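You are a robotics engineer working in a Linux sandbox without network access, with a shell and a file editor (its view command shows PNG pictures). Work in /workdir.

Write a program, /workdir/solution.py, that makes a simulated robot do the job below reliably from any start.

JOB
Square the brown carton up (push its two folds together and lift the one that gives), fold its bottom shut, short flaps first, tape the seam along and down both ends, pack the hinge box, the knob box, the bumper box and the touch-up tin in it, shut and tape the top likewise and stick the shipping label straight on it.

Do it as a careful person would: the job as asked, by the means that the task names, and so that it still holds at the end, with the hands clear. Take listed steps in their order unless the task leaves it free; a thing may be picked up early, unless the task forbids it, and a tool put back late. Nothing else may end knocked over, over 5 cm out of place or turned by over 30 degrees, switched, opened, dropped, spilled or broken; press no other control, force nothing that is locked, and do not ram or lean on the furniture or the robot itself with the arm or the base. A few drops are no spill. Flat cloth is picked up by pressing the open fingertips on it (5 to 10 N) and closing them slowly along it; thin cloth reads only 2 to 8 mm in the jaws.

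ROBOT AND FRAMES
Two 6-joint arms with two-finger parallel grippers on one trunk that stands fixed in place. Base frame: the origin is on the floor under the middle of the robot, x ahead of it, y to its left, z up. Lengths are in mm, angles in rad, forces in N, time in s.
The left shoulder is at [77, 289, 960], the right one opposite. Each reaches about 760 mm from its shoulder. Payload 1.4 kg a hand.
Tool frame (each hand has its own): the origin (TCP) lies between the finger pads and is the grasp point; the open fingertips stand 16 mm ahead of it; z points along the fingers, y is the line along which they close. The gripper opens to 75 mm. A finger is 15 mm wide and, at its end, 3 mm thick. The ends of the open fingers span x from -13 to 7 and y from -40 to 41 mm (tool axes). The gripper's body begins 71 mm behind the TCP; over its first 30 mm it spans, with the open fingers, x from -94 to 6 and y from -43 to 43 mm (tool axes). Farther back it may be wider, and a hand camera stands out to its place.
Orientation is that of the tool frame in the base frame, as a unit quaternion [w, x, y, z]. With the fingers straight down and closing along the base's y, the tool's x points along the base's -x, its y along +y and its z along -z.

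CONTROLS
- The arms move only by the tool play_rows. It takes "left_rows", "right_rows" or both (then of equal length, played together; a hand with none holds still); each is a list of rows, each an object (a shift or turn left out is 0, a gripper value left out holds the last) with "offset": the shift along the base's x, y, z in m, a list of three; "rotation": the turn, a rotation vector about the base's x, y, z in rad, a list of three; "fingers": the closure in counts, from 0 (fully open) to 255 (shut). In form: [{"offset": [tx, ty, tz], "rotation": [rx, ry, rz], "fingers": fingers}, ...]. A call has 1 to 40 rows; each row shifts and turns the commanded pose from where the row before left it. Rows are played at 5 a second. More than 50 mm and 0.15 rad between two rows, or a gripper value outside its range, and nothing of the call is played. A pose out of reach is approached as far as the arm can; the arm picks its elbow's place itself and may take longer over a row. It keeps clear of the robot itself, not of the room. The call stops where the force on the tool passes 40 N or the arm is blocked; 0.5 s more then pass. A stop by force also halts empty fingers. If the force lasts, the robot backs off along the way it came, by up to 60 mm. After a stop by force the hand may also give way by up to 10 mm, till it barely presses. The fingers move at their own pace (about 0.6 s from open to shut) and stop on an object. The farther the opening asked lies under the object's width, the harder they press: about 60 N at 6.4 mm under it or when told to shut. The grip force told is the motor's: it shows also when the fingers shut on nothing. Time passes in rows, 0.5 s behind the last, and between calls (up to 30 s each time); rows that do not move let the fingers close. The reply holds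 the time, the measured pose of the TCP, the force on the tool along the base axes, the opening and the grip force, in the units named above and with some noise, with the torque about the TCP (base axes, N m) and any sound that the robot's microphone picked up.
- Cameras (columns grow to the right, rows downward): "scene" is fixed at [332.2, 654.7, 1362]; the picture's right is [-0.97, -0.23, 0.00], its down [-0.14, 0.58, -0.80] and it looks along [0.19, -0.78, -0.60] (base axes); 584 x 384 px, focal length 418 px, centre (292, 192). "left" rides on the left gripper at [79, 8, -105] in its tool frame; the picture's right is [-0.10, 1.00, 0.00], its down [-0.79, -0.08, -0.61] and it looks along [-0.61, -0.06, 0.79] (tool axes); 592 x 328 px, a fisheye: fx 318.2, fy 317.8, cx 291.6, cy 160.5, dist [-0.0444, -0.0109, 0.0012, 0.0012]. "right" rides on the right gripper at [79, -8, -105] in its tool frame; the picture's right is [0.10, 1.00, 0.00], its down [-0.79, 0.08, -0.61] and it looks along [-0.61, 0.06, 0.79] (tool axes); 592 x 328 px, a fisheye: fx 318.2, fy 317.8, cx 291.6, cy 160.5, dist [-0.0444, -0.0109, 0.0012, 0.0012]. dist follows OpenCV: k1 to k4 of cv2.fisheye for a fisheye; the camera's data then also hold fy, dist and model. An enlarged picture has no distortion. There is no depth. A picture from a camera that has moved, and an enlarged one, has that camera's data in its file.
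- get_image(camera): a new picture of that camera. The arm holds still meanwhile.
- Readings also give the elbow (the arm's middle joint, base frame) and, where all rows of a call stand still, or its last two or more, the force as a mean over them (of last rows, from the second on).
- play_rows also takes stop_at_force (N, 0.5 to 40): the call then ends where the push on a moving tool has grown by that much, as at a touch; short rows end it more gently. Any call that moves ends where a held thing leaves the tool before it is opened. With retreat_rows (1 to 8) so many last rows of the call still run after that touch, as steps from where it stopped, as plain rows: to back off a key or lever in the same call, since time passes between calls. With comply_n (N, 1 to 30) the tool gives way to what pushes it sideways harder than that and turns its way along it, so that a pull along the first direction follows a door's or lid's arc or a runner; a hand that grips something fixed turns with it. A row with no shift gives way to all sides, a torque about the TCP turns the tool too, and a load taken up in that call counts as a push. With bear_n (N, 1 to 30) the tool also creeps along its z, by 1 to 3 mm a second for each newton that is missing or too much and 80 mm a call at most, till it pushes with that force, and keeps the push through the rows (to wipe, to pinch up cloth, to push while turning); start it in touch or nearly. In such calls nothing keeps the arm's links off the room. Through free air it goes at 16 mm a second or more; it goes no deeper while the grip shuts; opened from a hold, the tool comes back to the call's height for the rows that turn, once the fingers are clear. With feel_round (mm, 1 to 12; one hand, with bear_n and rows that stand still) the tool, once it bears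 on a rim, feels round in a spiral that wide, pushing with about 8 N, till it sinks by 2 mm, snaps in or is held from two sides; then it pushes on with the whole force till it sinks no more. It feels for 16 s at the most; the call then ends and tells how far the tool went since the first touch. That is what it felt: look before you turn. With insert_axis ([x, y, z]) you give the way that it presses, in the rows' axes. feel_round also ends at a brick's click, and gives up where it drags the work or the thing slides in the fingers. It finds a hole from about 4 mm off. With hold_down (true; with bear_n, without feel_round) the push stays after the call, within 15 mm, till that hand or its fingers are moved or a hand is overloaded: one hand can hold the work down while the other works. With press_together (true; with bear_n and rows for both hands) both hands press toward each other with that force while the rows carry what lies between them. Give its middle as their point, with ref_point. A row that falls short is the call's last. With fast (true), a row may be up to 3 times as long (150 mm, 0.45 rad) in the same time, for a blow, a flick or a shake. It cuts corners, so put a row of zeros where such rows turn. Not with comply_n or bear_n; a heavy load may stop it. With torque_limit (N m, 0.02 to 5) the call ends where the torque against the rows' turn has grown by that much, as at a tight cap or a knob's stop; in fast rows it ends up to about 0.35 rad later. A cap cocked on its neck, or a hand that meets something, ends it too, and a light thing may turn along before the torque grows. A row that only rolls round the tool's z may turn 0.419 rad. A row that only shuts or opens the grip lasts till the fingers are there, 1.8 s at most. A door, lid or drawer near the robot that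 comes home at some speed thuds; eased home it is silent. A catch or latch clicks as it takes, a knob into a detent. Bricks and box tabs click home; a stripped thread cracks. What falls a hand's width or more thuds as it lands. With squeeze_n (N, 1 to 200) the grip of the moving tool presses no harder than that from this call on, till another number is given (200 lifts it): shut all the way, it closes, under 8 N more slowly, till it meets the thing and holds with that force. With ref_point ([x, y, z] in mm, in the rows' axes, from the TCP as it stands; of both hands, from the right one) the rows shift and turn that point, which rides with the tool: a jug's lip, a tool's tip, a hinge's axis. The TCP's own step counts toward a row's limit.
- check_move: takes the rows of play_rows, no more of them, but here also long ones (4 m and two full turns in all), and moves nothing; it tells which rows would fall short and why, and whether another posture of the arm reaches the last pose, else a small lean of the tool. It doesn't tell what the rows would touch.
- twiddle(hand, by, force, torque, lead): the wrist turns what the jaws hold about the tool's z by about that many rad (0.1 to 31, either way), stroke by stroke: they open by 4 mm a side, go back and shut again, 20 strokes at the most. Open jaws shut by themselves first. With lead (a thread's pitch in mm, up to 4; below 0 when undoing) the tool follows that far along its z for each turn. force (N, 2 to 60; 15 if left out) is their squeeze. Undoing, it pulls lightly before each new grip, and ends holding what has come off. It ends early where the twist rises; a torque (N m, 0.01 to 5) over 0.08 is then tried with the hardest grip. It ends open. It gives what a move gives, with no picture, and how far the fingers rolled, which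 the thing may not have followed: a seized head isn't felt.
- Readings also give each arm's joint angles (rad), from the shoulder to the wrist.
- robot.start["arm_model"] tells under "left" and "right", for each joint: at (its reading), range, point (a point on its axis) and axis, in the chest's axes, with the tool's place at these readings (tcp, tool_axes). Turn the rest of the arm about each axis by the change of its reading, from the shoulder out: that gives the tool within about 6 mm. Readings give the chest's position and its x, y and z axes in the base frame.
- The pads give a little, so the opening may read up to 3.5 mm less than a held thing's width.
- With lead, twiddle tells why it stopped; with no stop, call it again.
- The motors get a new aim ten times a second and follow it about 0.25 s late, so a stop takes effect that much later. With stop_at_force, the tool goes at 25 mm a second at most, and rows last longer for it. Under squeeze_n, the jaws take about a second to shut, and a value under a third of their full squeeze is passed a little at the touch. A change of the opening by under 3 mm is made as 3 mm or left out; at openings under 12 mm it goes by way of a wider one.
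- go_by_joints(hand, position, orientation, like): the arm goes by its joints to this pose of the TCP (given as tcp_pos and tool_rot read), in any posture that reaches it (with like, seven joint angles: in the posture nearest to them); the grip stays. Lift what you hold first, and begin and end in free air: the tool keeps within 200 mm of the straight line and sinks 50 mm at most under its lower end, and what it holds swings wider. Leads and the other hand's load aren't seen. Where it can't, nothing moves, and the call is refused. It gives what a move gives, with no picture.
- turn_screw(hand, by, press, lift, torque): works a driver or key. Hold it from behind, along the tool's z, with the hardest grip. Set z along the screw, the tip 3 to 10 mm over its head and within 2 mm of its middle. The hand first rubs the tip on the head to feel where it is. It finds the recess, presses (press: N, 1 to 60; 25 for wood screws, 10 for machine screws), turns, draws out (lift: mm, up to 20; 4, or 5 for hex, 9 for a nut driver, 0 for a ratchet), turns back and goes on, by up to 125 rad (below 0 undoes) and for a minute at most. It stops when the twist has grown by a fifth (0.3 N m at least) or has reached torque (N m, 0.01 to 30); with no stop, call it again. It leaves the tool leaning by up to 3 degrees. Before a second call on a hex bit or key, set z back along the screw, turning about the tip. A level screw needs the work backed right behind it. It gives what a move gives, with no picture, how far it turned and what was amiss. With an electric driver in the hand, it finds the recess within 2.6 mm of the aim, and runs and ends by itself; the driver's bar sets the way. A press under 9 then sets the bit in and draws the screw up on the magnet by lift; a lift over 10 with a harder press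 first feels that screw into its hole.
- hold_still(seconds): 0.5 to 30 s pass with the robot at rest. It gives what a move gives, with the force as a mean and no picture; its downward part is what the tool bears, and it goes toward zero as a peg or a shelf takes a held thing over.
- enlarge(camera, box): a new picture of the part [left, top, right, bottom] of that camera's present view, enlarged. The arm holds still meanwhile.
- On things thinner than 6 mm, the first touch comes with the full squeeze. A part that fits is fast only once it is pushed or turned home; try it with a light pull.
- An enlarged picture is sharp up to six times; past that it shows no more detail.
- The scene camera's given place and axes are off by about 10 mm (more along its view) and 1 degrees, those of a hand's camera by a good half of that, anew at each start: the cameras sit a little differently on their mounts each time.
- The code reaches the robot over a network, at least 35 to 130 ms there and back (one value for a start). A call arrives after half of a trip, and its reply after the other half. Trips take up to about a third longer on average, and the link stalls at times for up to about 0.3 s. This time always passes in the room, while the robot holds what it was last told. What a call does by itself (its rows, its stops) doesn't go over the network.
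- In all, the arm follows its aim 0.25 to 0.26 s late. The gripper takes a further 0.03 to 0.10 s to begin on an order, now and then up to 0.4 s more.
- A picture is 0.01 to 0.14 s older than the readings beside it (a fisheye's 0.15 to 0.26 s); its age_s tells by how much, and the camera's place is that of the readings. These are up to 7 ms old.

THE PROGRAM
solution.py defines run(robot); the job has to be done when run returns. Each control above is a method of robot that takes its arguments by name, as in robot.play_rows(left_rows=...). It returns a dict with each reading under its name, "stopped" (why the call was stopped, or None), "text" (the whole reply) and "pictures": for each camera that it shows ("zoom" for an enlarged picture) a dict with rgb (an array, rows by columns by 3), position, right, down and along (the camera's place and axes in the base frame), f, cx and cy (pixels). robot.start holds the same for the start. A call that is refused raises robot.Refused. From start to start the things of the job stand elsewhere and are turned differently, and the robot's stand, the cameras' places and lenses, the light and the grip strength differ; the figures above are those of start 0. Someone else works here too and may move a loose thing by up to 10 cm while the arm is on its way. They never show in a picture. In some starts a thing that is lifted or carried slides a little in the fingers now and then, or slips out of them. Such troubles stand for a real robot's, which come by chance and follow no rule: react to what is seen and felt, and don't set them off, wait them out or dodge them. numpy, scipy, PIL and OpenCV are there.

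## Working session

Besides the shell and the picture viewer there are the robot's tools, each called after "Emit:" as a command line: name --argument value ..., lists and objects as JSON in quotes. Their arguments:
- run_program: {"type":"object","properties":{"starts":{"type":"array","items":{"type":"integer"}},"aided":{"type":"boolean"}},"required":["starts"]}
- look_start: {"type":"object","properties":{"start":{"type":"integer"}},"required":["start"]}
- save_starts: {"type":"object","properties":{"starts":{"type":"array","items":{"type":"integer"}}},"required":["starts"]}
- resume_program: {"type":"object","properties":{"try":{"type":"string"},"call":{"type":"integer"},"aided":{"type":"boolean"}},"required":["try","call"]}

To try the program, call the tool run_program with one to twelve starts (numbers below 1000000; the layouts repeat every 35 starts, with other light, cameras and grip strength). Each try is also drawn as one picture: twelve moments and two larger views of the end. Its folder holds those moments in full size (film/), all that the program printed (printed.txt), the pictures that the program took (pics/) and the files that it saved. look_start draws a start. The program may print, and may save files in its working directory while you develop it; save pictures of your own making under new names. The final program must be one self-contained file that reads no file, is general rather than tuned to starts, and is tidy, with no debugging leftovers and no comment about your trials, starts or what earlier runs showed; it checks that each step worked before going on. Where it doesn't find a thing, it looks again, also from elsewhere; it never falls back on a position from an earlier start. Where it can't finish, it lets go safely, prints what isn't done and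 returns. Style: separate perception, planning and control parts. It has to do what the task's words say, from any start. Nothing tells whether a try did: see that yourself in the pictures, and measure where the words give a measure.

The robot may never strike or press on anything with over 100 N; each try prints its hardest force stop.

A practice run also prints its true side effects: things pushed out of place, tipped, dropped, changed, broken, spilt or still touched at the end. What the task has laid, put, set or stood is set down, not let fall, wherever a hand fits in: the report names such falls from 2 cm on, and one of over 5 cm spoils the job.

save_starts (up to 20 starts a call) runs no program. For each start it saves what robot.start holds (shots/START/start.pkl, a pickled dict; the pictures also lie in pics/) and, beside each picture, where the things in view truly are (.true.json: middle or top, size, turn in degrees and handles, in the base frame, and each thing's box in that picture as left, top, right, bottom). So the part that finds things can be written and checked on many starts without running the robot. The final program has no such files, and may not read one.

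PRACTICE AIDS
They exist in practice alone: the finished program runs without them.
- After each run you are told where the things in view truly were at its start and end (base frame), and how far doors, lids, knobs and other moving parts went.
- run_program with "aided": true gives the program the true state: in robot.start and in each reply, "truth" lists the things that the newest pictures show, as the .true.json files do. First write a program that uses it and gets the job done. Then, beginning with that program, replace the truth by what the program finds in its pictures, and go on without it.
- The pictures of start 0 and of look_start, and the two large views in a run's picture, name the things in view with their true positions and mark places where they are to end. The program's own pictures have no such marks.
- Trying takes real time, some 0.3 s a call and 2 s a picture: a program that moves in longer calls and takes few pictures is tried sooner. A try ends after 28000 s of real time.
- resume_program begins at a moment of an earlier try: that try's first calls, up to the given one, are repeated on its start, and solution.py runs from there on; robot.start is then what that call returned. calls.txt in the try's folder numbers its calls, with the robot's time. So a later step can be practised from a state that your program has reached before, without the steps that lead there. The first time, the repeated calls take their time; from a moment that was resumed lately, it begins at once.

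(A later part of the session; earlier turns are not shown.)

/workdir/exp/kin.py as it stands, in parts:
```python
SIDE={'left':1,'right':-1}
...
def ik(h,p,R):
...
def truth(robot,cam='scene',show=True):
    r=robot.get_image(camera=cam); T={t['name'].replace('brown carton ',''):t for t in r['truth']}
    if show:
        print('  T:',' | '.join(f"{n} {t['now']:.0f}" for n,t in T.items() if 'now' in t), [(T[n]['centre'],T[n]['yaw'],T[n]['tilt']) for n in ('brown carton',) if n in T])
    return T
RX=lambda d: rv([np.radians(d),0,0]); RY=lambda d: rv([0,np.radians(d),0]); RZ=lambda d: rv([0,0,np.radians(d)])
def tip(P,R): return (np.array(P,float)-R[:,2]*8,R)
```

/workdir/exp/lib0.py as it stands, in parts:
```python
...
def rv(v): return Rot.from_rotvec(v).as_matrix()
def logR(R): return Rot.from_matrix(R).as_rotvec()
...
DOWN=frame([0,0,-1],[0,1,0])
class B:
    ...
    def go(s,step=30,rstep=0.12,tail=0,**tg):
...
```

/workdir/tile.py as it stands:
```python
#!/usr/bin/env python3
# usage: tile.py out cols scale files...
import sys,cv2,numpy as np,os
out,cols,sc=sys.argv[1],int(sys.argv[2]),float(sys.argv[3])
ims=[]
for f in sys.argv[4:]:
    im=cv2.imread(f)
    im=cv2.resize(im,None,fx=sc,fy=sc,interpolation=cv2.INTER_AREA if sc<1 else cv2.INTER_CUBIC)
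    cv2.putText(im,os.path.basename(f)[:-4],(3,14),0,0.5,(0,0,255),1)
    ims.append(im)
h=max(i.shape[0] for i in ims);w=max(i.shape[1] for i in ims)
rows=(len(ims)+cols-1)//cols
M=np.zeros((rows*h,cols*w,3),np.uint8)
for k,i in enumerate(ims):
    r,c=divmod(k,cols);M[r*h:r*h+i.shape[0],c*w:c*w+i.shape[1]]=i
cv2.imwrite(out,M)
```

Emit:
run_program --starts '[34]' --aided true

```text
start 34: the program ran to its end; ended at 36 s after 29 calls; force stops 0; side effects: parcel gun is still touched; picture: runs/007_start34/film.png
truly, at the start (base frame, mm): brown carton middle [425.0, 155.0, 742.0], turned -90.0 degrees; hinge box middle [325.0, -193.0, 762.0], turned 79.0 degrees; brown carton inside top [380.0, 155.0, 828.0], turned -90.0 degrees; knob box middle [382.0, -297.0, 765.0], turned -169.0 degrees; bumper box middle [625.0, -124.0, 754.0], turned 127.0 degrees; touch-up tin middle [510.0, -313.0, 758.0], turned 150.0 degrees; shipping label middle [615.0, -260.0, 815.0], turned -90.0 degrees; brown carton front bottom flap middle [331.0, 155.0, 742.0], turned to 0.0 degrees (shut 90.0, open 0.0); brown carton left bottom flap middle [335.0, 190.0, 749.0], turned to 0.0 degrees (shut 90.0, open 0.0); brown carton back bottom flap middle [331.0, -15.0, 752.0], turned to 0.0 degrees (shut 90.0, open 0.0); brown carton left wall middle [425.0, 190.0, 749.0], turned to 2.0 degrees (shut 90.0, open 0.0); brown carton right bottom flap middle [335.0, -50.0, 745.0], turned to -0.0 degrees (shut 90.0, open 0.0); brown carton back wall middle [425.0, -15.0, 752.0], turned to 178.0 degrees (shut 90.0, open 0.0); brown carton right wall middle [425.0, -50.0, 745.0], turned to 2.0 degrees (shut 90.0, open 0.0); brown carton left top flap middle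 [515.0, 190.0, 749.0], turned to 0.0 degrees (shut 90.0, open 0.0); brown carton front top flap middle [519.0, 155.0, 742.0], turned to 0.0 degrees (shut 90.0, open 0.0)
truly, at the end (base frame, mm): hinge box middle [377.0, -197.0, 762.0], turned 81.0 degrees; brown carton inside top [380.0, 184.0, 828.0], turned -91.0 degrees; knob box middle [382.0, -297.0, 765.0], turned -169.0 degrees; bumper box middle [625.0, -124.0, 754.0], turned 127.0 degrees; touch-up tin middle [510.0, -313.0, 758.0], turned 150.0 degrees; shipping label middle [615.0, -260.0, 815.0], turned -90.0 degrees; brown carton left wall middle [425.0, 218.0, 749.0], turned to 2.0 degrees (shut 90.0, open 0.0); brown carton left top flap middle [515.0, 217.0, 749.0], turned to 0.0 degrees (shut 90.0, open 0.0); red tape gun middle [457.0, 384.0, 769.0], turned 5.0 degrees; brown carton front top flap middle [518.0, 182.0, 742.0], turned to 0.0 degrees (shut 90.0, open 0.0); brown carton left bottom flap middle [335.0, 220.0, 749.0], turned to 0.0 degrees (shut 90.0, open 0.0); brown carton front bottom flap middle [330.0, 185.0, 742.0], turned to 0.0 degrees (shut 90.0, open 0.0); brown carton right wall middle [420.0, -22.0, 745.0], turned to 2.0 degrees (shut 90.0, open 0.0); brown carton back wall middle [421.0, 13.0, 752.0], turned to 178.0 degrees (shut 90.0, open 0.0); brown carton right top flap middle [510.0, -23.0, 745.0], turned to -0.0 degrees (shut 90.0, open 0.0); brown carton back top flap middle [515.0, 12.0, 752.0], turned to 0.0 degrees (shut 90.0, open 0.0)
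truly, parts that move: brown carton front bottom flap turns from 90 (shut) to 0 (open) degrees: 0 at the start, 0 to 0 on the way, 0 at the end; brown carton left bottom flap turns from 90 (shut) to 0 (open) degrees: 0 at the start, 0 to 0 on the way, 0 at the end; brown carton back bottom flap turns from 90 (shut) to 0 (open) degrees: 0 at the start, 0 to 0 on the way, 0 at the end; brown carton left wall turns from 90 (shut) to 0 (open) degrees: 2 at the start, 2 to 2 on the way, 2 at the end; brown carton right bottom flap turns from 90 (shut) to 0 (open) degrees: -0 at the start, -0 to -0 on the way, -0 at the end; brown carton back wall turns from 90 (shut) to 0 (open) degrees: 178 at the start, 178 to 178 on the way, 178 at the end; brown carton right wall turns from 90 (shut) to 0 (open) degrees: 2 at the start, 2 to 2 on the way, 2 at the end; brown carton left top flap turns from 90 (shut) to 0 (open) degrees: 0 at the start, 0 to 0 on the way, 0 at the end
.6  786.4] err [ -1.4  -3.5 -17. ] [-1.8  0.5  0.2] F [2.7, 0.9, -2.8] w 0.0 stop None real 1.7
  T: left wall 2 | right wall 2 | left top flap 0 | back wall 178 | left bottom flap 0 | front top flap 0 | right bottom flap -0 | front bottom flap 0 | back top flap 0 []
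right t 13.1 cmd [425.  -95.4 822.4] err [ -6.4  -6.6 -21.2] [-1.8  1.6  0.3] F [-0.4, -1.0, -3.5] w 0.0 stop None real 1.4
  T: left wall 2 | right wall 2 | left top flap 0 | back wall 178 | left bottom flap 0 | front top flap 0 | right bottom flap -0 | front bottom flap 0 | back bottom flap 0 []
right t 14.8 cmd [425.  -72.5 853.2] err [ -3.3  -6.3 -20.2] [-1.5  1.4  0.2] F [0.6, -1.0, -2.8] w 0.0 stop None real 1.3
  T: left wall 2 | left top flap 0 | right wall 2 | back wall 178 | left bottom flap 0 | front top flap 0 | right bottom flap -0 | front bottom flap 0 | back top flap 0 []
right t 16.5 cmd [425.  -42.5 876.8] err [ -3.2  -9.2 -22.3] [-2.   1.6 -0.2] F [-0.8, -0.1, -3.5] w 0.0 stop None real 1.3
  T: left wall 2 | left top flap 0 | right wall 2 | back wall 178 | left bottom flap 0 | front top flap 0 | right bottom flap -0 | back top flap 0 | front bottom flap 0 []
right t 18.1 cmd [425.   -7.5 891.5] err [ -2.2  -8.2 -14.2] [-1.8  0.9  0.3] F [-2.6, -2.0, -1.5] w 0.0 stop None real 1.2
  T: left wall 2 | left top flap 0 | back wall 178 | left bottom flap 0 | front top flap 0 | right wall 2 | front bottom flap 0 | back top flap 0 | back bottom flap 0 []
right t 19.7 cmd [425.   30.1 896.3] err [-3.4 -8.8 -0.3] [-1.2  0.1 -0.1] F [-7.0, -4.2, -0.7] w 0.0 stop None real 1.3
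  T: left wall 2 | left top flap 0 | left bottom flap 0 | front top flap 0 | back wall 178 | front bottom flap 0 | right wall 2 | back top flap 0 | back bottom flap 0 []
right t 21.1 cmd [425.   55.4 893.8] err [-2.7 -9.5  2.7] [-1.4 -0.4 -0. ] F [-8.8, -4.5, -0.5] w 0.0 stop None real 1.1
  T: left wall 2 | left top flap 0 | left bottom flap 0 | front top flap 0 | back wall 178 | front bottom flap 0 | right wall 2 | back top flap 0 | back bottom flap 0 []
right t 24.9 cmd [425.  -65.1 906.1] err [  5.9   3.1 -11.4] [-0.8  0.3 -0.6] F [8.0, 2.9, -0.7] w 0.0 stop None real 3.0
  T: left wall 2 | left top flap 0 | left bottom flap 0 | front top flap 0 | right wall 2 | front bottom flap 0 | back wall 178 | back top flap 0 | right bottom flap -0 []
  T: left wall 2 | left top flap 0 | front top flap 0 | left bottom flap 0 | front bottom flap 0 | right wall 2 | back wall 178 | back top flap 0 | right bottom flap -0 []
```

```bash
cd /workdir; grep -v T: runs/007_start34/printed.txt | head -14 | cut -c1-130; ./tile.py v/a.png 3 0.8 $(ls runs/007_start34/pics/*.png | grep -v 000_ | head -6)
```

```text
left t 2.4 cmd [425.  300.1 826.1] err [ 2.2  4.3 -3.9] [ 2.3 -0.7  0.9] F [-5.2, -2.0, 0.3] w 0.0 stop None real 1.6
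right t 2.4 cmd [ 425.  -157.1  827.7] err [-12.3  -2.8   3.3] [-1.6  1.  -0.2] F [-7.2, 0.0, 0.9] w 0.0 stop None real 1.6
left t 4.9 cmd [425.  295.1 731.1] err [ 7.1  5.3 34.4] [ 0.2 -1.5  0.2] F [-6.8, 1.0, 15.0] w 0.0 stop None real 1.7
right t 4.9 cmd [ 425.  -154.1  732.7] err [ 5.8  0.1 23.1] [-0.3 -1.1 -0.4] F [0.1, -1.5, 8.6] w 0.0 stop None real 1.7
left t 6.5 cmd [425.  283.1 731.1] err [10.5 14.3 34.8] [-0.1 -1.5  1.2] F [-0.6, 6.4, 17.2] w 0.0 stop None real 1.3
right t 6.5 cmd [ 425.  -135.1  742.7] err [  5.2 -15.9  13.7] [-1.  -1.1 -0.5] F [-4.9, -6.6, 7.7] w 0.0 stop None real 1.3
left t 7.7 cmd [425.  278.1 731.1] err [14.6 14.  34.3] [ 0.  -2.   1.5] F [1.3, 6.8, 15.9] w 0.0 stop None real 1.0
right t 7.7 cmd [ 425.  -125.1  742.7] err [  5.1 -18.4  13.6] [-2.  -1.3 -0.1] F [-7.1, -7.8, 7.0] w 0.0 stop None real 1.0
left t 8.7 cmd [425.  273.1 731.1] err [14.9 18.4 34.1] [ 0.1 -2.3  1.7] F [0.3, 8.2, 16.4] w 0.0 stop None real 0.8
right t 8.7 cmd [ 425.  -115.1  742.7] err [  5.1 -21.   13.7] [-2.5 -1.4 -0.2] F [-6.2, -7.8, 7.2] w 0.0 stop None real 0.8
left t 9.7 cmd [425.  268.1 731.1] err [19.2 15.2 33. ] [ 0.3 -3.3  1.3] F [0.0, 6.6, 16.1] w 0.0 stop None real 1.0
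right t 9.7 cmd [ 425.  -105.1  742.7] err [  5.5 -22.7  13.7] [-3.1 -1.3 -0.3] F [-5.6, -7.9, 7.6] w 0.0 stop None real 1.0
right t 11.5 cmd [ 425.  -109.6  786.4] err [ -1.4  -3.5 -17. ] [-1.8  0.5  0.2] F [2.7, 0.9, -2.8] w 0.0 stop None real 1.7
right t 13.1 cmd [425.  -95.4 822.4] err [ -6.4  -6.6 -21.2] [-1.8  1.6  0.3] F [-0.4, -1.0, -3.5] w 0.0 stop None real 1.4
```

View /workdir/v/a.png

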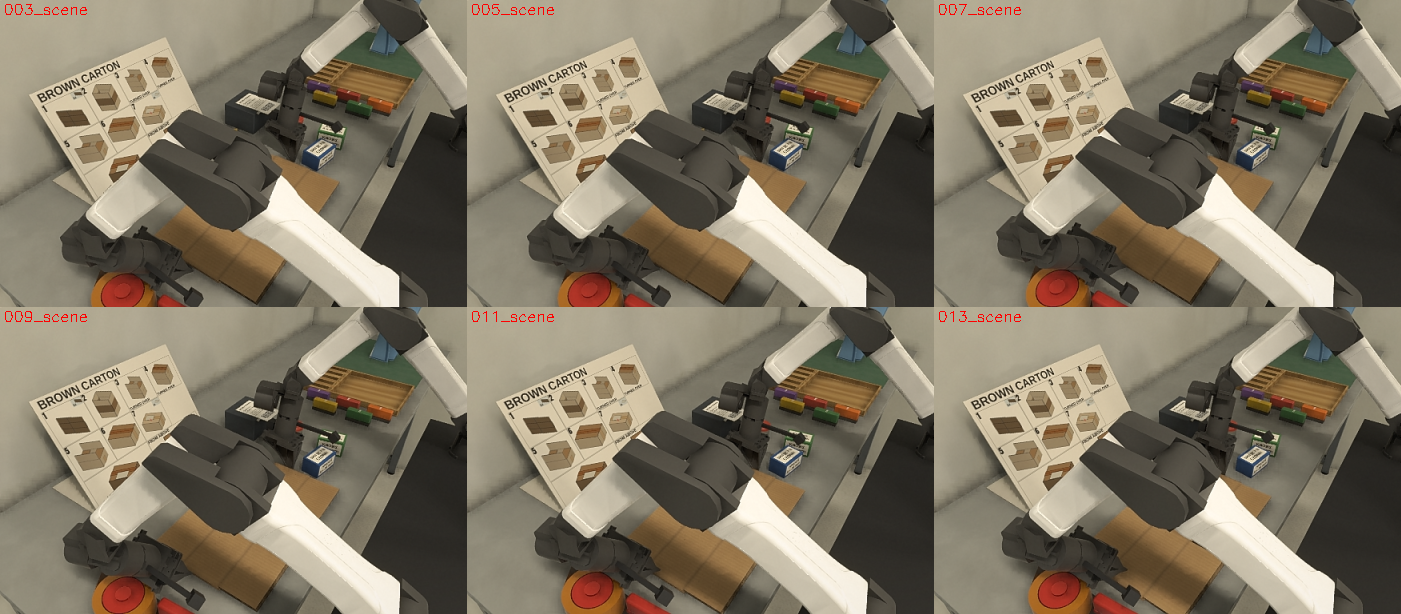

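```bash
cd /workdir; sed -i 's/R\[:,2\]\*8,R/R[:,2]*16,R/' exp/kin.py
cat > exp/e3.py <<'E'
def run(robot):
    b=B(robot)
    RL=RX(-10)@DOWN; RR=RX(25)@DOWN
    b.go(left=tip([425,295,820],RL)+(255,),right=tip([425,-225,840],RR)+(255,))
    b.go(left=tip([420,295,725],RL),right=tip([420,-225,725],RR),step=10)
    b.go(left=tip([420,190,732],RL),step=8)
    RL=RX(-35)@DOWN
    b.go(left=tip([420,185,728],RL),step=8)
    truth(robot)
    for d in (10,20,30,40,50):
        b.go(left=tip([420,185-d,728],RL),right=tip([420,-215+d,738],RR),step=5)
        truth(robot)
E
cat exp/lib0.py exp/kin.py exp/e3.py > solution.py
```

```text
(no output)
```

Emit:
run_program --starts '[8]' --aided true

```text
start 8: the program ran to its end; ended at 16 s after 15 calls; force stops 0; side effects: parcel is still touched; parcel right is still touched; picture: runs/008_start8/film.png
truly, at the start (base frame, mm): brown carton middle [425.0, 155.0, 742.0], turned -90.0 degrees; hinge box middle [325.0, -199.0, 762.0], turned -158.0 degrees; brown carton inside top [380.0, 155.0, 828.0], turned -90.0 degrees; knob box middle [343.0, -383.0, 765.0], turned -12.0 degrees; bumper box middle [368.0, -297.0, 754.0], turned 104.0 degrees; touch-up tin middle [454.0, -314.0, 758.0], turned -143.0 degrees; shipping label middle [615.0, -260.0, 815.0], turned -90.0 degrees; brown carton front bottom flap middle [331.0, 155.0, 742.0], turned to 0.0 degrees (shut 90.0, open 0.0); brown carton left bottom flap middle [335.0, 190.0, 749.0], turned to 0.0 degrees (shut 90.0, open 0.0); brown carton back bottom flap middle [331.0, -15.0, 752.0], turned to 0.0 degrees (shut 90.0, open 0.0); brown carton left wall middle [425.0, 190.0, 749.0], turned to 2.0 degrees (shut 90.0, open 0.0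); brown carton back wall middle [425.0, -15.0, 752.0], turned to 178.0 degrees (shut 90.0, open 0.0); brown carton front top flap middle [519.0, 155.0, 742.0], turned to 0.0 degrees (shut 90.0, open 0.0); brown carton left top flap middle [515.0, 190.0, 749.0], turned to 0.0 degrees (shut 90.0, open 0.0); brown carton back top flap middle [519.0, -15.0, 752.0], turned to 0.0 degrees (shut 90.0, open 0.0); red tape gun middle [444.0, 402.0, 769.0], turned 5.0 degrees
truly, at the end (base frame, mm): hinge box middle [319.0, -235.0, 762.0], turned 180.0 degrees; brown carton inside top [385.0, 77.0, 829.0], turned -90.0 degrees; knob box middle [343.0, -383.0, 765.0], turned -12.0 degrees; bumper box middle [368.0, -297.0, 754.0], turned 104.0 degrees; touch-up tin middle [454.0, -314.0, 758.0], turned -143.0 degrees; shipping label middle [615.0, -260.0, 815.0], turned -90.0 degrees; brown carton right wall middle [429.0, -128.0, 745.0], turned to 2.0 degrees (shut 90.0, open 0.0); brown carton left wall middle [430.0, 112.0, 749.0], turned to 2.0 degrees (shut 90.0, open 0.0); brown carton back wall middle [429.0, -93.0, 751.0], turned to 178.0 degrees (shut 90.0, open 0.0); brown carton left bottom flap middle [340.0, 113.0, 749.0], turned to 0.0 degrees (shut 90.0, open 0.0); brown carton left top flap middle [520.0, 112.0, 749.0], turned to 0.0 degrees (shut 90.0, open 0.0); brown carton back bottom flap middle [335.0, -92.0, 751.0], turned to 0.0 degrees (shut 90.0, open 0.0); brown carton front bottom flap middle [336.0, 78.0, 742.0], turned to 0.0 degrees (shut 90.0, open 0.0); brown carton back top flap middle [523.0, -93.0, 751.0], turned to 0.0 degrees (shut 90.0, open 0.0); brown carton front top flap middle [524.0, 77.0, 742.0], turned to 0.1 degrees (shut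 90.0, open 0.0); red tape gun middle [444.0, 402.0, 769.0], turned 5.0 degrees
truly, parts that move: brown carton front bottom flap turns from 90 (shut) to 0 (open) degrees: 0 at the start, 0 to 0 on the way, 0 at the end; brown carton left bottom flap turns from 90 (shut) to 0 (open) degrees: 0 at the start, 0 to 0 on the way, 0 at the end; brown carton back bottom flap turns from 90 (shut) to 0 (open) degrees: 0 at the start, 0 to 0 on the way, 0 at the end; brown carton left wall turns from 90 (shut) to 0 (open) degrees: 2 at the start, 2 to 2 on the way, 2 at the end; brown carton back wall turns from 90 (shut) to 0 (open) degrees: 178 at the start, 178 to 178 on the way, 178 at the end; brown carton front top flap turns from 90 (shut) to 0 (open) degrees: 0 at the start, 0 to 0.1 on the way, 0.1 at the end; brown carton left top flap turns from 90 (shut) to 0 (open) degrees: 0 at the start, 0 to 0 on the way, 0 at the end; brown carton back top flap turns from 90 (shut) to 0 (open) degrees: 0 at the start, 0 to 0 on the way, 0 at the end
1.7
right t 5.7 cmd [ 420.  -231.8  739.5] err [ 4.   0.7 12. ] [-0.6 -0.2 -0.2] F [0.2, 0.9, 4.2] w 0.0 stop None real 1.7
left t 9.0 cmd [420.  192.8 747.8] err [ 2.3 11.9  6.7] [ 1.7 -0.9 -0.6] F [-3.5, 2.4, 3.4] w 0.0 stop None real 2.8
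left t 10.4 cmd [420.  194.2 741.1] err [ 5.6 10.8 10.8] [ 3.4 -0.1  1.3] F [-0.2, 3.5, 4.6] w 0.0 stop None real 1.3
  T: left wall 2 | left bottom flap 0 | left top flap 0 | back wall 178 | front bottom flap 0 | front top flap 0 | back bottom flap 0 | back top flap 0 []
left t 12.1 cmd [420.  184.2 741.1] err [ 6.1 19.3 10.5] [ 3.  -0.4  0.9] F [2.7, 8.4, 8.8] w 0.0 stop None real 1.5
right t 12.1 cmd [ 420.  -211.8  752.5] err [  3.8 -14.9  -0.5] [-1.  -0.1 -0.6] F [6.0, -5.9, 2.6] w 0.0 stop None real 1.5
  T: left wall 2 | left bottom flap 0 | left top flap 0 | back wall 178 | front bottom flap 0 | front top flap 0 | back bottom flap 0 | back top flap 0 []
left t 13.1 cmd [420.  174.2 741.1] err [ 6.  27.4 10.9] [ 3.  -0.   1.4] F [3.3, 12.0, 10.0] w 0.0 stop None real 1.0
right t 13.1 cmd [ 420.  -201.8  752.5] err [  3.5 -15.   -0.4] [-1.6 -0.2 -0.2] F [5.3, -4.7, 3.0] w 0.0 stop None real 1.0
  T: left wall 2 | back wall 178 | left bottom flap 0 | left top flap 0 | back bottom flap 0 | front bottom flap 0 | back top flap 0 | front top flap 0 []
left t 14.2 cmd [420.  164.2 741.1] err [ 6.1 35.7 11.1] [3.5 0.3 2.2] F [3.4, 14.8, 11.4] w 0.0 stop None real 1.0
right t 14.2 cmd [ 420.  -191.8  752.5] err [  3.4 -24.4  -0.5] [-2.4 -0.  -0.9] F [4.0, -9.8, 3.2] w 0.0 stop None real 1.0
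  T: left wall 2 | back wall 178 | left bottom flap 0 | left top flap 0 | back bottom flap 0 | front bottom flap 0 | back top flap 0 | front top flap 0 []
left t 15.2 cmd [420.  154.2 741.1] err [ 6.5 44.2 11.3] [5.3 0.4 2.3] F [4.6, 18.1, 13.1] w 0.0 stop None real 1.0
right t 15.2 cmd [ 420.  -181.8  752.5] err [  3.7 -33.6  -0.1] [-4.3  0.1 -1.1] F [2.9, -12.2, 6.1] w 0.0 stop None real 1.0
  T: left wall 2 | back wall 178 | left bottom flap 0 | left top flap 0 | back bottom flap 0 | front bottom flap 0 | back top flap 0 | front top flap 0 []
left t 16.3 cmd [420.  144.2 741.1] err [ 6.7 52.6 11.3] [7.  0.3 2.4] F [2.1, 19.7, 14.1] w 0.0 stop None real 1.0
right t 16.3 cmd [ 420.  -171.8  752.5] err [  3.7 -43.1   0.3] [-6.   0.1 -1.4] F [1.5, -13.6, 8.0] w 0.0 stop None real 1.0
  T: left wall 2 | back wall 178 | left bottom flap 0 | left top flap 0 | back bottom flap 0 | front bottom flap 0 | back top flap 0 | front top flap 0 []
```

```bash
cd /workdir; 
cat > exp/e3b.py <<'E'
def run(robot):
    b=B(robot)
    RL=RX(-35)@DOWN; RR=RX(25)@DOWN
    b.cp['left'],b.cR['left']=tip([420,135,728],RL); b.cp['right'],b.cR['right']=tip([420,-165,738],RR)
    for a in (5,10,15,22,30,45,60,75,90):
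        c,s=np.cos(np.radians(a)),np.sin(np.radians(a))
        b.go(right=tip([420,-43-172*c+ 45,738+160*s],RR),step=5)
        truth(robot)
    b.go(right=tip([425,-160,900],RR),step=8)
    truth(robot)
    robot.hold_still(seconds=10)
    truth(robot)
E
cat exp/lib0.py exp/kin.py exp/e3b.py > solution.py
```

```text
(no output)
```

Emit:
resume_program --try "008_start8" --call 15 --aided true

```text
start 8: the program ran to its end; ended at 46 s after 22 calls; force stops 1, the hardest at 40 N; side effects: parcel right is still touched; parcel left is still touched; picture: runs/009_start8/film.png
truly, at the start (base frame, mm): brown carton middle [425.0, 155.0, 742.0], turned -90.0 degrees; hinge box middle [325.0, -199.0, 762.0], turned -158.0 degrees; brown carton inside top [380.0, 155.0, 828.0], turned -90.0 degrees; knob box middle [343.0, -383.0, 765.0], turned -12.0 degrees; bumper box middle [368.0, -297.0, 754.0], turned 104.0 degrees; touch-up tin middle [454.0, -314.0, 758.0], turned -143.0 degrees; shipping label middle [615.0, -260.0, 815.0], turned -90.0 degrees; brown carton front bottom flap middle [331.0, 155.0, 742.0], turned to 0.0 degrees (shut 90.0, open 0.0); brown carton left bottom flap middle [335.0, 190.0, 749.0], turned to 0.0 degrees (shut 90.0, open 0.0); brown carton back bottom flap middle [331.0, -15.0, 752.0], turned to 0.0 degrees (shut 90.0, open 0.0); brown carton left wall middle [425.0, 190.0, 749.0], turned to 2.0 degrees (shut 90.0, open 0.0); brown carton back wall middle [425.0, -15.0, 752.0], turned to 178.0 degrees (shut 90.0, open 0.0); brown carton front top flap middle [519.0, 155.0, 742.0], turned to 0.0 degrees (shut 90.0, open 0.0); brown carton left top flap middle [515.0, 190.0, 749.0], turned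 to 0.0 degrees (shut 90.0, open 0.0); brown carton back top flap middle [519.0, -15.0, 752.0], turned to 0.0 degrees (shut 90.0, open 0.0); red tape gun middle [444.0, 402.0, 769.0], turned 5.0 degrees
truly, at the end (base frame, mm): brown carton middle [428.0, 33.0, 742.0], turned -92.0 degrees; hinge box middle [319.0, -235.0, 762.0], turned 180.0 degrees; brown carton inside top [383.0, 34.0, 828.0], turned -92.0 degrees; knob box middle [343.0, -383.0, 765.0], turned -12.0 degrees; bumper box middle [368.0, -297.0, 754.0], turned 104.0 degrees; touch-up tin middle [454.0, -314.0, 758.0], turned -143.0 degrees; shipping label middle [615.0, -260.0, 815.0], turned -90.0 degrees; brown carton left wall middle [434.0, 178.0, 825.0], turned to 106.4 degrees (shut 90.0, open 0.0); brown carton right wall middle [424.0, -65.0, 826.0], turned to 106.4 degrees (shut 90.0, open 0.0); brown carton left bottom flap middle [344.0, 182.0, 825.0], turned to 0.0 degrees (shut 90.0, open 0.0); brown carton left top flap middle [523.0, 175.0, 825.0], turned to -0.0 degrees (shut 90.0, open 0.0); brown carton right bottom flap middle [334.0, -62.0, 826.0], turned to -0.1 degrees (shut 90.0, open 0.0); brown carton right top flap middle [514.0, -69.0, 826.0], turned to -0.0 degrees (shut 90.0, open 0.0); brown carton back wall middle [430.0, 81.0, 908.0], turned to 73.6 degrees (shut 90.0, open 0.0); brown carton back bottom flap middle [336.0, 84.0, 908.0], turned to 0.0 degrees (shut 90.0, open 0.0); brown carton back top flap middle [524.0, 77.0, 908.0], turned to 0.0 degrees (shut 90.0, open 0.0)
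truly, parts that move: brown carton front bottom flap turns from 90 (shut) to 0 (open) degrees: 0 at the start, 0 to 0.3 on the way, 0.3 at the end; brown carton left bottom flap turns from 90 (shut) to 0 (open) degrees: 0 at the start, 0 to 0 on the way, 0 at the end; brown carton back bottom flap turns from 90 (shut) to 0 (open) degrees: 0 at the start, 0 to 0 on the way, 0 at the end; brown carton left wall turns from 90 (shut) to 0 (open) degrees: 2 at the start, 2 to 114.3 on the way, 106.4 at the end; brown carton back wall turns from 90 (shut) to 0 (open) degrees: 178 at the start, 65.7 to 178 on the way, 73.6 at the end; brown carton front top flap turns from 90 (shut) to 0 (open) degrees: 0 at the start, 0 to 0.3 on the way, 0.3 at the end; brown carton left top flap turns from 90 (shut) to 0 (open) degrees: 0 at the start, 0 to 0 on the way, -0 at the end; brown carton back top flap turns from 90 (shut) to 0 (open) degrees: 0 at the start, 0 to 0 on the way, 0 at the end
 flap 0 | front top flap 0 []
right t 21.5 cmd [ 420.  -164.2  812.4] err [ -2.8 -49.8 -27.7] [-8.8  0.7 -0.5] F [-0.5, -11.6, -2.6] w 0.0 stop None real 1.3
  T: left wall 2 | back wall 178 | left bottom flap 0 | left top flap 0 | back bottom flap 0 | front bottom flap 0 | back top flap 0 | front top flap 0 []
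right t 23.2 cmd [ 420.  -153.7  832.5] err [ -2.2 -57.5 -28. ] [-10.5   1.   -0.6] F [-1.8, -14.0, -1.8] w 0.0 stop None real 1.5
  T: left wall 2 | left bottom flap 0 | back wall 178 | left top flap 0 | back bottom flap 0 | front bottom flap 0 | front top flap 0 | back top flap 0 []
right t 25.6 cmd [ 420.  -126.4  865.6] err [ -1.2 -78.1 -28.5] [-14.8   0.9  -1. ] F [-0.1, -18.3, -0.5] w 0.0 stop None real 2.2
  T: left wall 2 | left bottom flap 0 | back wall 178 | left top flap 0 | back bottom flap 0 | front bottom flap 0 | front top flap 0 | back top flap 0 []
right t 28.1 cmd [420.  -90.8 891.1] err [ -5.2 -16.4  -2. ] [-2.7  0.4 -0.3] F [-7.4, -4.9, -0.5] w 0.0 stop None real 2.8
  T: left wall 71 | right bottom flap -0 | left bottom flap 0 | left top flap -0 | back wall 109 | back bottom flap 0 | front bottom flap 0 | back top flap -0 | front top flap 0 []
right t 30.5 cmd [420.  -49.3 907. ] err [  2.2 -10.5   2.4] [-0.8 -1.4 -0.2] F [-8.1, -6.0, -1.2] w 0.0 stop None real 2.2
  T: left wall 85 | right bottom flap -0 | left bottom flap 0 | left top flap -0 | back wall 95 | back bottom flap 0 | front bottom flap 0 | front top flap 0 | back top flap -0 []
right t 33.0 cmd [420.   -4.8 912.5] err [ -2.3 -16.8  -0. ] [-1.7  0.1 -0.3] F [-9.6, -6.8, -2.5] w 0.0 stop None real 2.7
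  T: left wall 114 | left bottom flap 0 | left top flap -0 | right bottom flap -0 | back wall 66 | right top flap -0 | back bottom flap 0 | back top flap 0 | front bottom flap 0 | front top flap 0 []
right t 35.1 cmd [ 425.  -166.8  914.5] err [ -3.1 109.1 -14.6] [-1.9  1.9 -1.1] F [-2.0, -2.2, -0.7] w 0.0 stop stopped in row 8 (left hand): the force on the tool passed its limit at 40 N (the readings are from after the stop); the commanded pose is now the measured one real 2.0
  T: left wall 106 | left bottom flap 0 | left top flap -0 | right bottom flap -0 | right top flap -0 | back wall 74 | back bottom flap 0 | back top flap 0 | front bottom flap 0 | front top flap 0 []
  T: left wall 106 | left bottom flap 0 | left top flap -0 | right bottom flap -0 | right top flap -0 | back wall 74 | back bottom flap 0 | back top flap 0 | front bottom flap 0 | front top flap 0 []
```

```bash
cd /workdir; ./tile.py v/a.png 4 0.75 $(ls runs/009_start8/pics/*scene.png | tail -8); head -8 runs/009_start8/printed.txt | cut -c1-130
```

```text
right t 17.6 cmd [ 420.  -176.1  766.4] err [  3.8 -39.5 -13.4] [-6.4  0.1 -1.5] F [4.6, -9.9, -0.7] w 0.0 stop None real 1.5
  T: left wall 2 | back wall 178 | left bottom flap 0 | left top flap 0 | back bottom flap 0 | front bottom flap 0 | back top flap
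right t 18.8 cmd [ 420.  -174.1  780.3] err [  2.5 -41.2 -22.3] [-7.3 -0.  -1.1] F [3.0, -9.3, -3.4] w 0.0 stop None real 1.3
  T: left wall 2 | back wall 178 | left bottom flap 0 | left top flap 0 | back bottom flap 0 | front bottom flap 0 | back top flap
right t 20.1 cmd [ 420.  -170.9  793.9] err [  0.5 -44.  -24.6] [-7.9  0.  -0.7] F [1.8, -11.7, -3.8] w 0.0 stop None real 1.2
  T: left wall 2 | back wall 178 | left bottom flap 0 | left top flap 0 | back bottom flap 0 | front bottom flap 0 | back top flap
right t 21.5 cmd [ 420.  -164.2  812.4] err [ -2.8 -49.8 -27.7] [-8.8  0.7 -0.5] F [-0.5, -11.6, -2.6] w 0.0 stop None real 1.3
  T: left wall 2 | back wall 178 | left bottom flap 0 | left top flap 0 | back bottom flap 0 | front bottom flap 0 | back top flap
```

View /workdir/v/a.png

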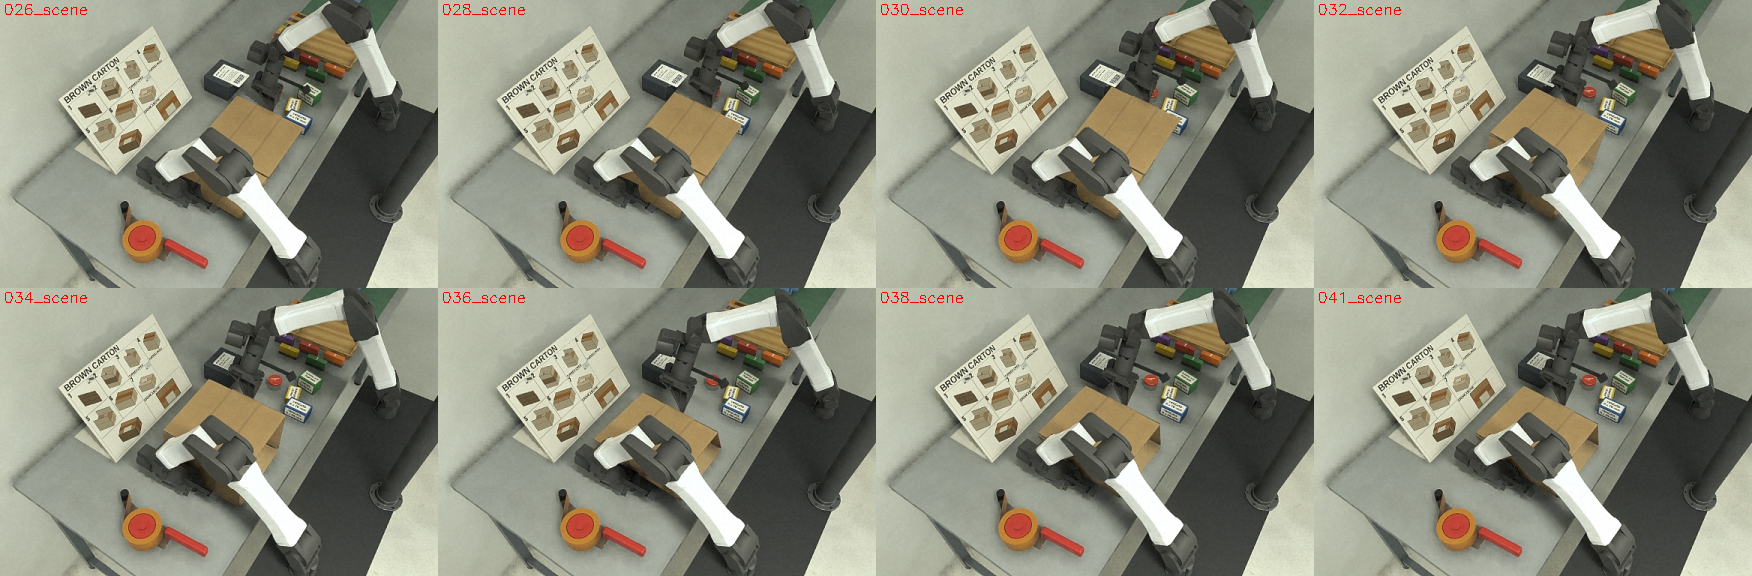

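```bash
cd /workdir; tail -5 runs/009_start8/calls.txt
cat > exp/e3c.py <<'E'
def run(robot):
    b=B(robot)
    print(robot.start['text'])
    RL=RX(-55)@DOWN; RR=RX(25)@DOWN
    b.go(right=tip([425,-200,930],RR),left=tip([420,230,790],RL),step=8)
    b.go(left=tip([420,330,900],RL))
    truth(robot)
    robot.hold_still(seconds=10)
    T=truth(robot)
    # fold the back bottom flap (on top, towards the robot) down with the right hand
    f=T['back bottom flap']; p=np.array(f['pivot'])
    R=RZ(0)@RX(20)@DOWN
    b.go(right=tip([425,-200,990],RR))
    b.go(right=tip(p+[-60,-20,60],R))
    for a,d in ((20,[-60,-20,-30]),(45,[-50,-20,-55]),(80,[-5,-20,-60])):
        b.go(right=tip(p+d,R),step=8); truth(robot)
        b.go(right=tip(p+[-100,-20,d[2]],R),step=8); b.go(right=tip(p+[-100,-20,60],R),step=15); truth(robot)
        robot.hold_still(seconds=10); truth(robot)
        b.go(right=tip(p+[-60,-20,60],R))
E
cat exp/lib0.py exp/kin.py exp/e3c.py > solution.py
```

```text
33 33.1 s get_image
34 35.1 s play_rows
35 35.2 s get_image
36 45.7 s hold_still
37 45.8 s get_image
```

Emit:
resume_program --try "009_start8" --call 36 --aided true

```text
start 8: the program ran to its end; ended at 124 s after 31 calls; force stops 1, the hardest at 40 N; side effects: none; picture: runs/010_start8/film.png
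truly, at the start (base frame, mm): brown carton middle [425.0, 155.0, 742.0], turned -90.0 degrees; hinge box middle [325.0, -199.0, 762.0], turned -158.0 degrees; brown carton inside top [380.0, 155.0, 828.0], turned -90.0 degrees; knob box middle [343.0, -383.0, 765.0], turned -12.0 degrees; bumper box middle [368.0, -297.0, 754.0], turned 104.0 degrees; touch-up tin middle [454.0, -314.0, 758.0], turned -143.0 degrees; shipping label middle [615.0, -260.0, 815.0], turned -90.0 degrees; brown carton front bottom flap middle [331.0, 155.0, 742.0], turned to 0.0 degrees (shut 90.0, open 0.0); brown carton left bottom flap middle [335.0, 190.0, 749.0], turned to 0.0 degrees (shut 90.0, open 0.0); brown carton back bottom flap middle [331.0, -15.0, 752.0], turned to 0.0 degrees (shut 90.0, open 0.0); brown carton left wall middle [425.0, 190.0, 749.0], turned to 2.0 degrees (shut 90.0, open 0.0); brown carton back wall middle [425.0, -15.0, 752.0], turned to 178.0 degrees (shut 90.0, open 0.0); brown carton front top flap middle [519.0, 155.0, 742.0], turned to 0.0 degrees (shut 90.0, open 0.0); brown carton left top flap middle [515.0, 190.0, 749.0], turned to 0.0 degrees (shut 90.0, open 0.0); brown carton back top flap middle [519.0, -15.0, 752.0], turned to 0.0 degrees (shut 90.0, open 0.0); red tape gun middle [444.0, 402.0, 769.0], turned 5.0 degrees
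truly, at the end (base frame, mm): brown carton middle [434.0, 69.0, 742.0], turned -95.0 degrees; hinge box middle [319.0, -235.0, 762.0], turned 180.0 degrees; brown carton inside top [390.0, 72.0, 828.0], turned -95.0 degrees; knob box middle [343.0, -383.0, 765.0], turned -12.0 degrees; bumper box middle [368.0, -297.0, 754.0], turned 104.0 degrees; touch-up tin middle [454.0, -314.0, 758.0], turned -143.0 degrees; shipping label middle [615.0, -260.0, 815.0], turned -90.0 degrees; brown carton back bottom flap middle [327.0, -85.0, 798.0], turned to 1.2 degrees (shut 90.0, open 0.0); red tape gun middle [444.0, 402.0, 769.0], turned 5.0 degrees; brown carton back wall middle [421.0, -92.0, 799.0], turned to 161.8 degrees (shut 90.0, open 0.0); brown carton right bottom flap middle [328.0, -125.0, 768.0], turned to -0.2 degrees (shut 90.0, open 0.0); brown carton front bottom flap middle [341.0, 76.0, 742.0], turned to 0.3 degrees (shut 90.0, open 0.0); brown carton back top flap middle [514.0, -100.0, 799.0], turned to 0.0 degrees (shut 90.0, open 0.0); brown carton left wall middle [438.0, 108.0, 772.0], turned to 18.2 degrees (shut 90.0, open 0.0); brown carton left bottom flap middle [348.0, 116.0, 772.0], turned to 0.0 degrees (shut 90.0, open 0.0); brown carton left top flap middle [527.0, 101.0, 772.0], turned to -0.0 degrees (shut 90.0, open 0.0)
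truly, parts that move: brown carton front bottom flap turns from 90 (shut) to 0 (open) degrees: 0 at the start, 0 to 0.3 on the way, 0.3 at the end; brown carton left bottom flap turns from 90 (shut) to 0 (open) degrees: 0 at the start, 0 to 0 on the way, 0 at the end; brown carton back bottom flap turns from 90 (shut) to 0 (open) degrees: 0 at the start, 0 to 1.4 on the way, 1.2 at the end; brown carton left wall turns from 90 (shut) to 0 (open) degrees: 2 at the start, 2 to 114.3 on the way, 18.2 at the end; brown carton back wall turns from 90 (shut) to 0 (open) degrees: 178 at the start, 65.7 to 178 on the way, 161.8 at the end; brown carton front top flap turns from 90 (shut) to 0 (open) degrees: 0 at the start, 0 to 0 on the way, 0 at the end; brown carton left top flap turns from 90 (shut) to 0 (open) degrees: 0 at the start, 0 to 0 on the way, -0 at the end; brown carton back top flap turns from 90 (shut) to 0 (open) degrees: 0 at the start, 0 to 0 on the way, 0 at the end
m flap 0 | left bottom flap 0 | left top flap -0 [([434.0, 68.0, 742.0], -93.0, 0)]
  T: back bottom flap 1 | right bottom flap -0 | back wall 149 | right wall 31 | left wall 31 | left bottom flap 0 | front bottom flap 0 | left top flap -0 [([434.0, 68.0, 742.0], -93.0, 0)]
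right t 83.5 cmd [319.  -80.5 941. ] err [-2.7  8.7 -2. ] [ 0.9 -0.3 -0.3] F [-6.6, -2.1, -2.8] w 0.0 stop None real 1.0
right t 87.1 cmd [329.  -80.5 826. ] err [-1.9  8.8  9.2] [0.3 0.3 0.1] F [0.1, 0.4, 3.0] w 0.0 stop None real 2.2
  T: back bottom flap 1 | right bottom flap -0 | back wall 153 | right wall 27 | front bottom flap 0 | back top flap 0 | left bottom flap 0 | left wall 27 [([435.0, 69.0, 742.0], -94.0, 0)]
right t 89.2 cmd [279.  -80.5 826. ] err [-2.2  3.7 -5.2] [-0.1  2.   0.5] F [5.6, 1.0, -1.3] w 0.0 stop None real 2.0
right t 91.3 cmd [279.  -80.5 941. ] err [  1.8   6.9 -11.4] [0.7 0.8 0.3] F [0.0, -1.3, -3.2] w 0.0 stop None real 1.8
  T: back bottom flap 1 | right bottom flap -0 | back wall 159 | right wall 21 | front bottom flap 0 | left wall 21 | left bottom flap 0 | left top flap -0 [([435.0, 69.0, 742.0], -94.0, 0)]
  T: back bottom flap 1 | right bottom flap -0 | back wall 159 | right wall 21 | left wall 21 | front bottom flap 0 | left bottom flap 0 | left top flap -0 [([435.0, 69.0, 742.0], -94.0, 0)]
right t 103.0 cmd [319.  -80.5 941. ] err [-1.6 10.  -0.3] [ 1.  -0.6 -0.3] F [-6.5, -2.0, -2.0] w 0.0 stop None real 0.8
right t 107.0 cmd [374.  -80.5 821. ] err [-6.   5.7  5.9] [-0.4  0.2 -0.1] F [-2.2, -0.3, 1.5] w 0.0 stop None real 2.4
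  T: back bottom flap 1 | back wall 159 | right bottom flap -0 | right wall 21 | back top flap 0 | front bottom flap 0 | left bottom flap 0 | left wall 21 [([435.0, 69.0, 742.0], -94.0, 0)]
right t 110.1 cmd [279.  -80.5 821. ] err [-2.2  3.3 -4.6] [-0.1  2.   0.5] F [5.7, 1.7, -0.3] w 0.0 stop None real 2.9
right t 112.2 cmd [279.  -80.5 941. ] err [  0.1   6.5 -11. ] [0.6 0.8 0.3] F [0.6, -1.7, -3.4] w 0.0 stop None real 1.4
  T: back bottom flap 1 | right bottom flap -0 | back wall 162 | right wall 18 | front bottom flap 0 | left wall 18 | left bottom flap 0 | left top flap -0 [([434.0, 69.0, 742.0], -95.0, 0)]
  T: back bottom flap 1 | right bottom flap -0 | back wall 162 | right wall 18 | front bottom flap 0 | left wall 18 | left bottom flap 0 | left top flap -0 [([434.0, 69.0, 742.0], -95.0, 0)]
right t 124.0 cmd [319.  -80.5 941. ] err [-3.1  9.  -0.3] [ 1.  -0.6 -0.5] F [-5.3, -2.1, -2.5] w 0.0 stop None real 0.7
```

```bash
cd /workdir; head -42 runs/010_start8/printed.txt | cut -c1-170
```

```text
time_s: 45.7
left_tcp_pos: [432.5, 179.2, 754.8]
left_tool_rot: [0.018, -0.015, 0.965, -0.261]
left_ft_force: [0.5, -0.6, 0.2]
left_mean force: [0.4, 0.07, 0.05]
left_moment: [-0.16, 0.03, -0.03]
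left_width: 0.0
left_grasp_force: 37.4
left_joint angles: [0.086, 0.826, 0.0, 1.705, 0.513, 1.049, 0.143]
left_elbow: [273.2, 281.8, 1138.9]
right_tcp_pos: [421.6, -57.0, 900.1]
right_tool_rot: [-0.014, 0.012, 0.98, 0.199]
right_ft_force: [-1.2, -2.7, -0.2]
right_mean force: [-1.15, -2.72, -0.08]
right_moment: [0.08, -0.07, 0.04]
right_width: 0.0
right_grasp_force: 37.8
right_joint angles: [0.408, 0.681, 0.0, 1.29, 1.025, 1.196, 0.461]
right_elbow: [231.2, -225.9, 1165.1]
chest position: [0.1, 0.2, 960.1]
chest axes: [[1.0, 0.0, 0.0], [0.0, 1.0, 0.0], [0.0, 0.0, 1.0]]
stops so far: 1, the hardest at 40 N
right t 50.3 cmd [ 425.  -206.8  944.5] err [ -0.9   7.3 -15.9] [-0.9  2.  -0.4] F [2.4, 1.1, -2.8] w 0.0 stop None real 4.9
left t 50.3 cmd [420.  243.1 799.2] err [1.5 2.9 0.9] [ 2.7 -0.5  0.1] F [-5.9, -3.7, 2.4] w 0.0 stop None real 4.9
left t 51.9 cmd [420.  343.1 909.2] err [  9.3 -11.2 -16.4] [ 1.9 -3.4  1.1] F [-6.0, -4.9, 0.2] w 0.0 stop None real 1.4
  T: right wall 45 | back wall 135 | right bottom flap -0 | back bottom flap 0 | back top flap 0 | left wall 45 | left bottom flap 0 | left top flap -0 [([432.0, 64.0, 74
  T: right wall 45 | back wall 135 | right bottom flap -0 | back bottom flap 0 | back top flap 0 | left wall 45 | left bottom flap 0 | left top flap -0 [([432.0, 64.0, 74
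right t 63.6 cmd [ 425.  -206.8 1004.5] err [  7.4   7.1 -12.7] [-0.5 -0.2 -0.3] F [-1.3, 1.5, -2.5] w 0.0 stop None real 0.8
right t 65.4 cmd [319.  -80.5 941. ] err [-7.4  4.5 -3.7] [0.2 2.7 1.8] F [6.0, 2.2, 0.9] w 0.0 stop None real 1.1
right t 68.4 cmd [319.  -80.5 851. ] err [-1.1  8.4  9.7] [1.  0.4 0.5] F [0.5, 0.0, 3.1] w 0.0 stop None real 2.1
  T: back bottom flap 1 | right bottom flap -0 | back wall 142 | right wall 38 | front bottom flap 0 | back top flap 0 | left bottom flap 0 | left wall 38 [([435.0, 67.0,
right t 70.0 cmd [279.  -80.5 851. ] err [-1.6  4.6 -3.8] [0.1 2.2 0.6] F [5.7, 1.0, -1.4] w 0.0 stop None real 1.9
right t 71.8 cmd [279.  -80.5 941. ] err [  0.8   5.7 -11.2] [0.7 1.  0.4] F [0.6, -1.7, -4.3] w 0.0 stop None real 1.6
  T: back bottom flap 1 | right bottom flap -0 | back wall 149 | right wall 31 | left wall 31 | front bottom flap 0 | left bottom flap 0 | left top flap -0 [([434.0, 68.0
  T: back bottom flap 1 | right bottom flap -0 | back wall 149 | right wall 31 | left wall 31 | left bottom flap 0 | front bottom flap 0 | left top flap -0 [([434.0, 68.0
right t 83.5 cmd [319.  -80.5 941. ] err [-2.7  8.7 -2. ] [ 0.9 -0.3 -0.3] F [-6.6, -2.1, -2.8] w 0.0 stop None real 1.0
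right t 87.1 cmd [329.  -80.5 826. ] err [-1.9  8.8  9.2] [0.3 0.3 0.1] F [0.1, 0.4, 3.0] w 0.0 stop None real 2.2
  T: back bottom flap 1 | right bottom flap -0 | back wall 153 | right wall 27 | front bottom flap 0 | back top flap 0 | left bottom flap 0 | left wall 27 [([435.0, 69.0,
right t 89.2 cmd [279.  -80.5 826. ] err [-2.2  3.7 -5.2] [-0.1  2.   0.5] F [5.6, 1.0, -1.3] w 0.0 stop None real 2.0
right t 91.3 cmd [279.  -80.5 941. ] err [  1.8   6.9 -11.4] [0.7 0.8 0.3] F [0.0, -1.3, -3.2] w 0.0 stop None real 1.8
  T: back bottom flap 1 | right bottom flap -0 | back wall 159 | right wall 21 | front bottom flap 0 | left wall 21 | left bottom flap 0 | left top flap -0 [([435.0, 69.0
  T: back bottom flap 1 | right bottom flap -0 | back wall 159 | right wall 21 | left wall 21 | front bottom flap 0 | left bottom flap 0 | left top flap -0 [([435.0, 69.0
```

```bash
cd /workdir; cat > exp/e4.py <<'E'
def run(robot):
    b=B(robot); rng=np.random.default_rng(1); log=[]
    def rnd(h,small):
        s=SIDE[h]
        for i in range(2000):
            if small: P=b.cp[h]+rng.normal(size=3)*20; R=rv(rng.normal(size=3)*0.1)@b.cR[h]
            else:
                P=np.array([rng.uniform(280,560),rng.uniform(230,430) if s>0 else rng.uniform(-300,0),rng.uniform(880,1050)])
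                R=rv([rng.uniform(-0.2,0.9)*-s,rng.uniform(-0.7,0.1),0])@RZ(rng.uniform(-100,30)*s)@DOWN
            if P[2]<870: continue
            ok=all(ik(h,b.cp[h]+(P-b.cp[h])*t,rv(logR(R@b.cR[h].T)*t)@b.cR[h])[1]>0.08 for t in np.linspace(0,1,12))
            if ok: return P,R
    log.append(dict(r=robot.start,cmd={h:(b.cp[h],b.cR[h]) for h in SIDE},pics=robot.start['pictures'],step=0))
    for i in range(60):
        small=i%2; step=[30,5,15,10][i%4]
        r=b.go(left=rnd('left',small),right=rnd('right',small),step=step,rstep=step/250)
        e=dict(r=r,cmd={h:(b.cp[h],b.cR[h]) for h in SIDE},step=step)
        if small:
            e['r2']=robot.hold_still(seconds=0.5)
            rs=[robot.get_image(camera=c) for c in ('left','right')]
            e['pics']={c:x['pictures'][c] for c,x in zip(('left','right'),rs)}; e['truth']=[x['truth'] for x in rs]
        log.append(e)
    pickle.dump(log,open('log.pkl','wb'))
    print(r.keys())
E
cat exp/lib0.py exp/kin.py exp/e4.py > solution.py
```

```text
(no output)
```

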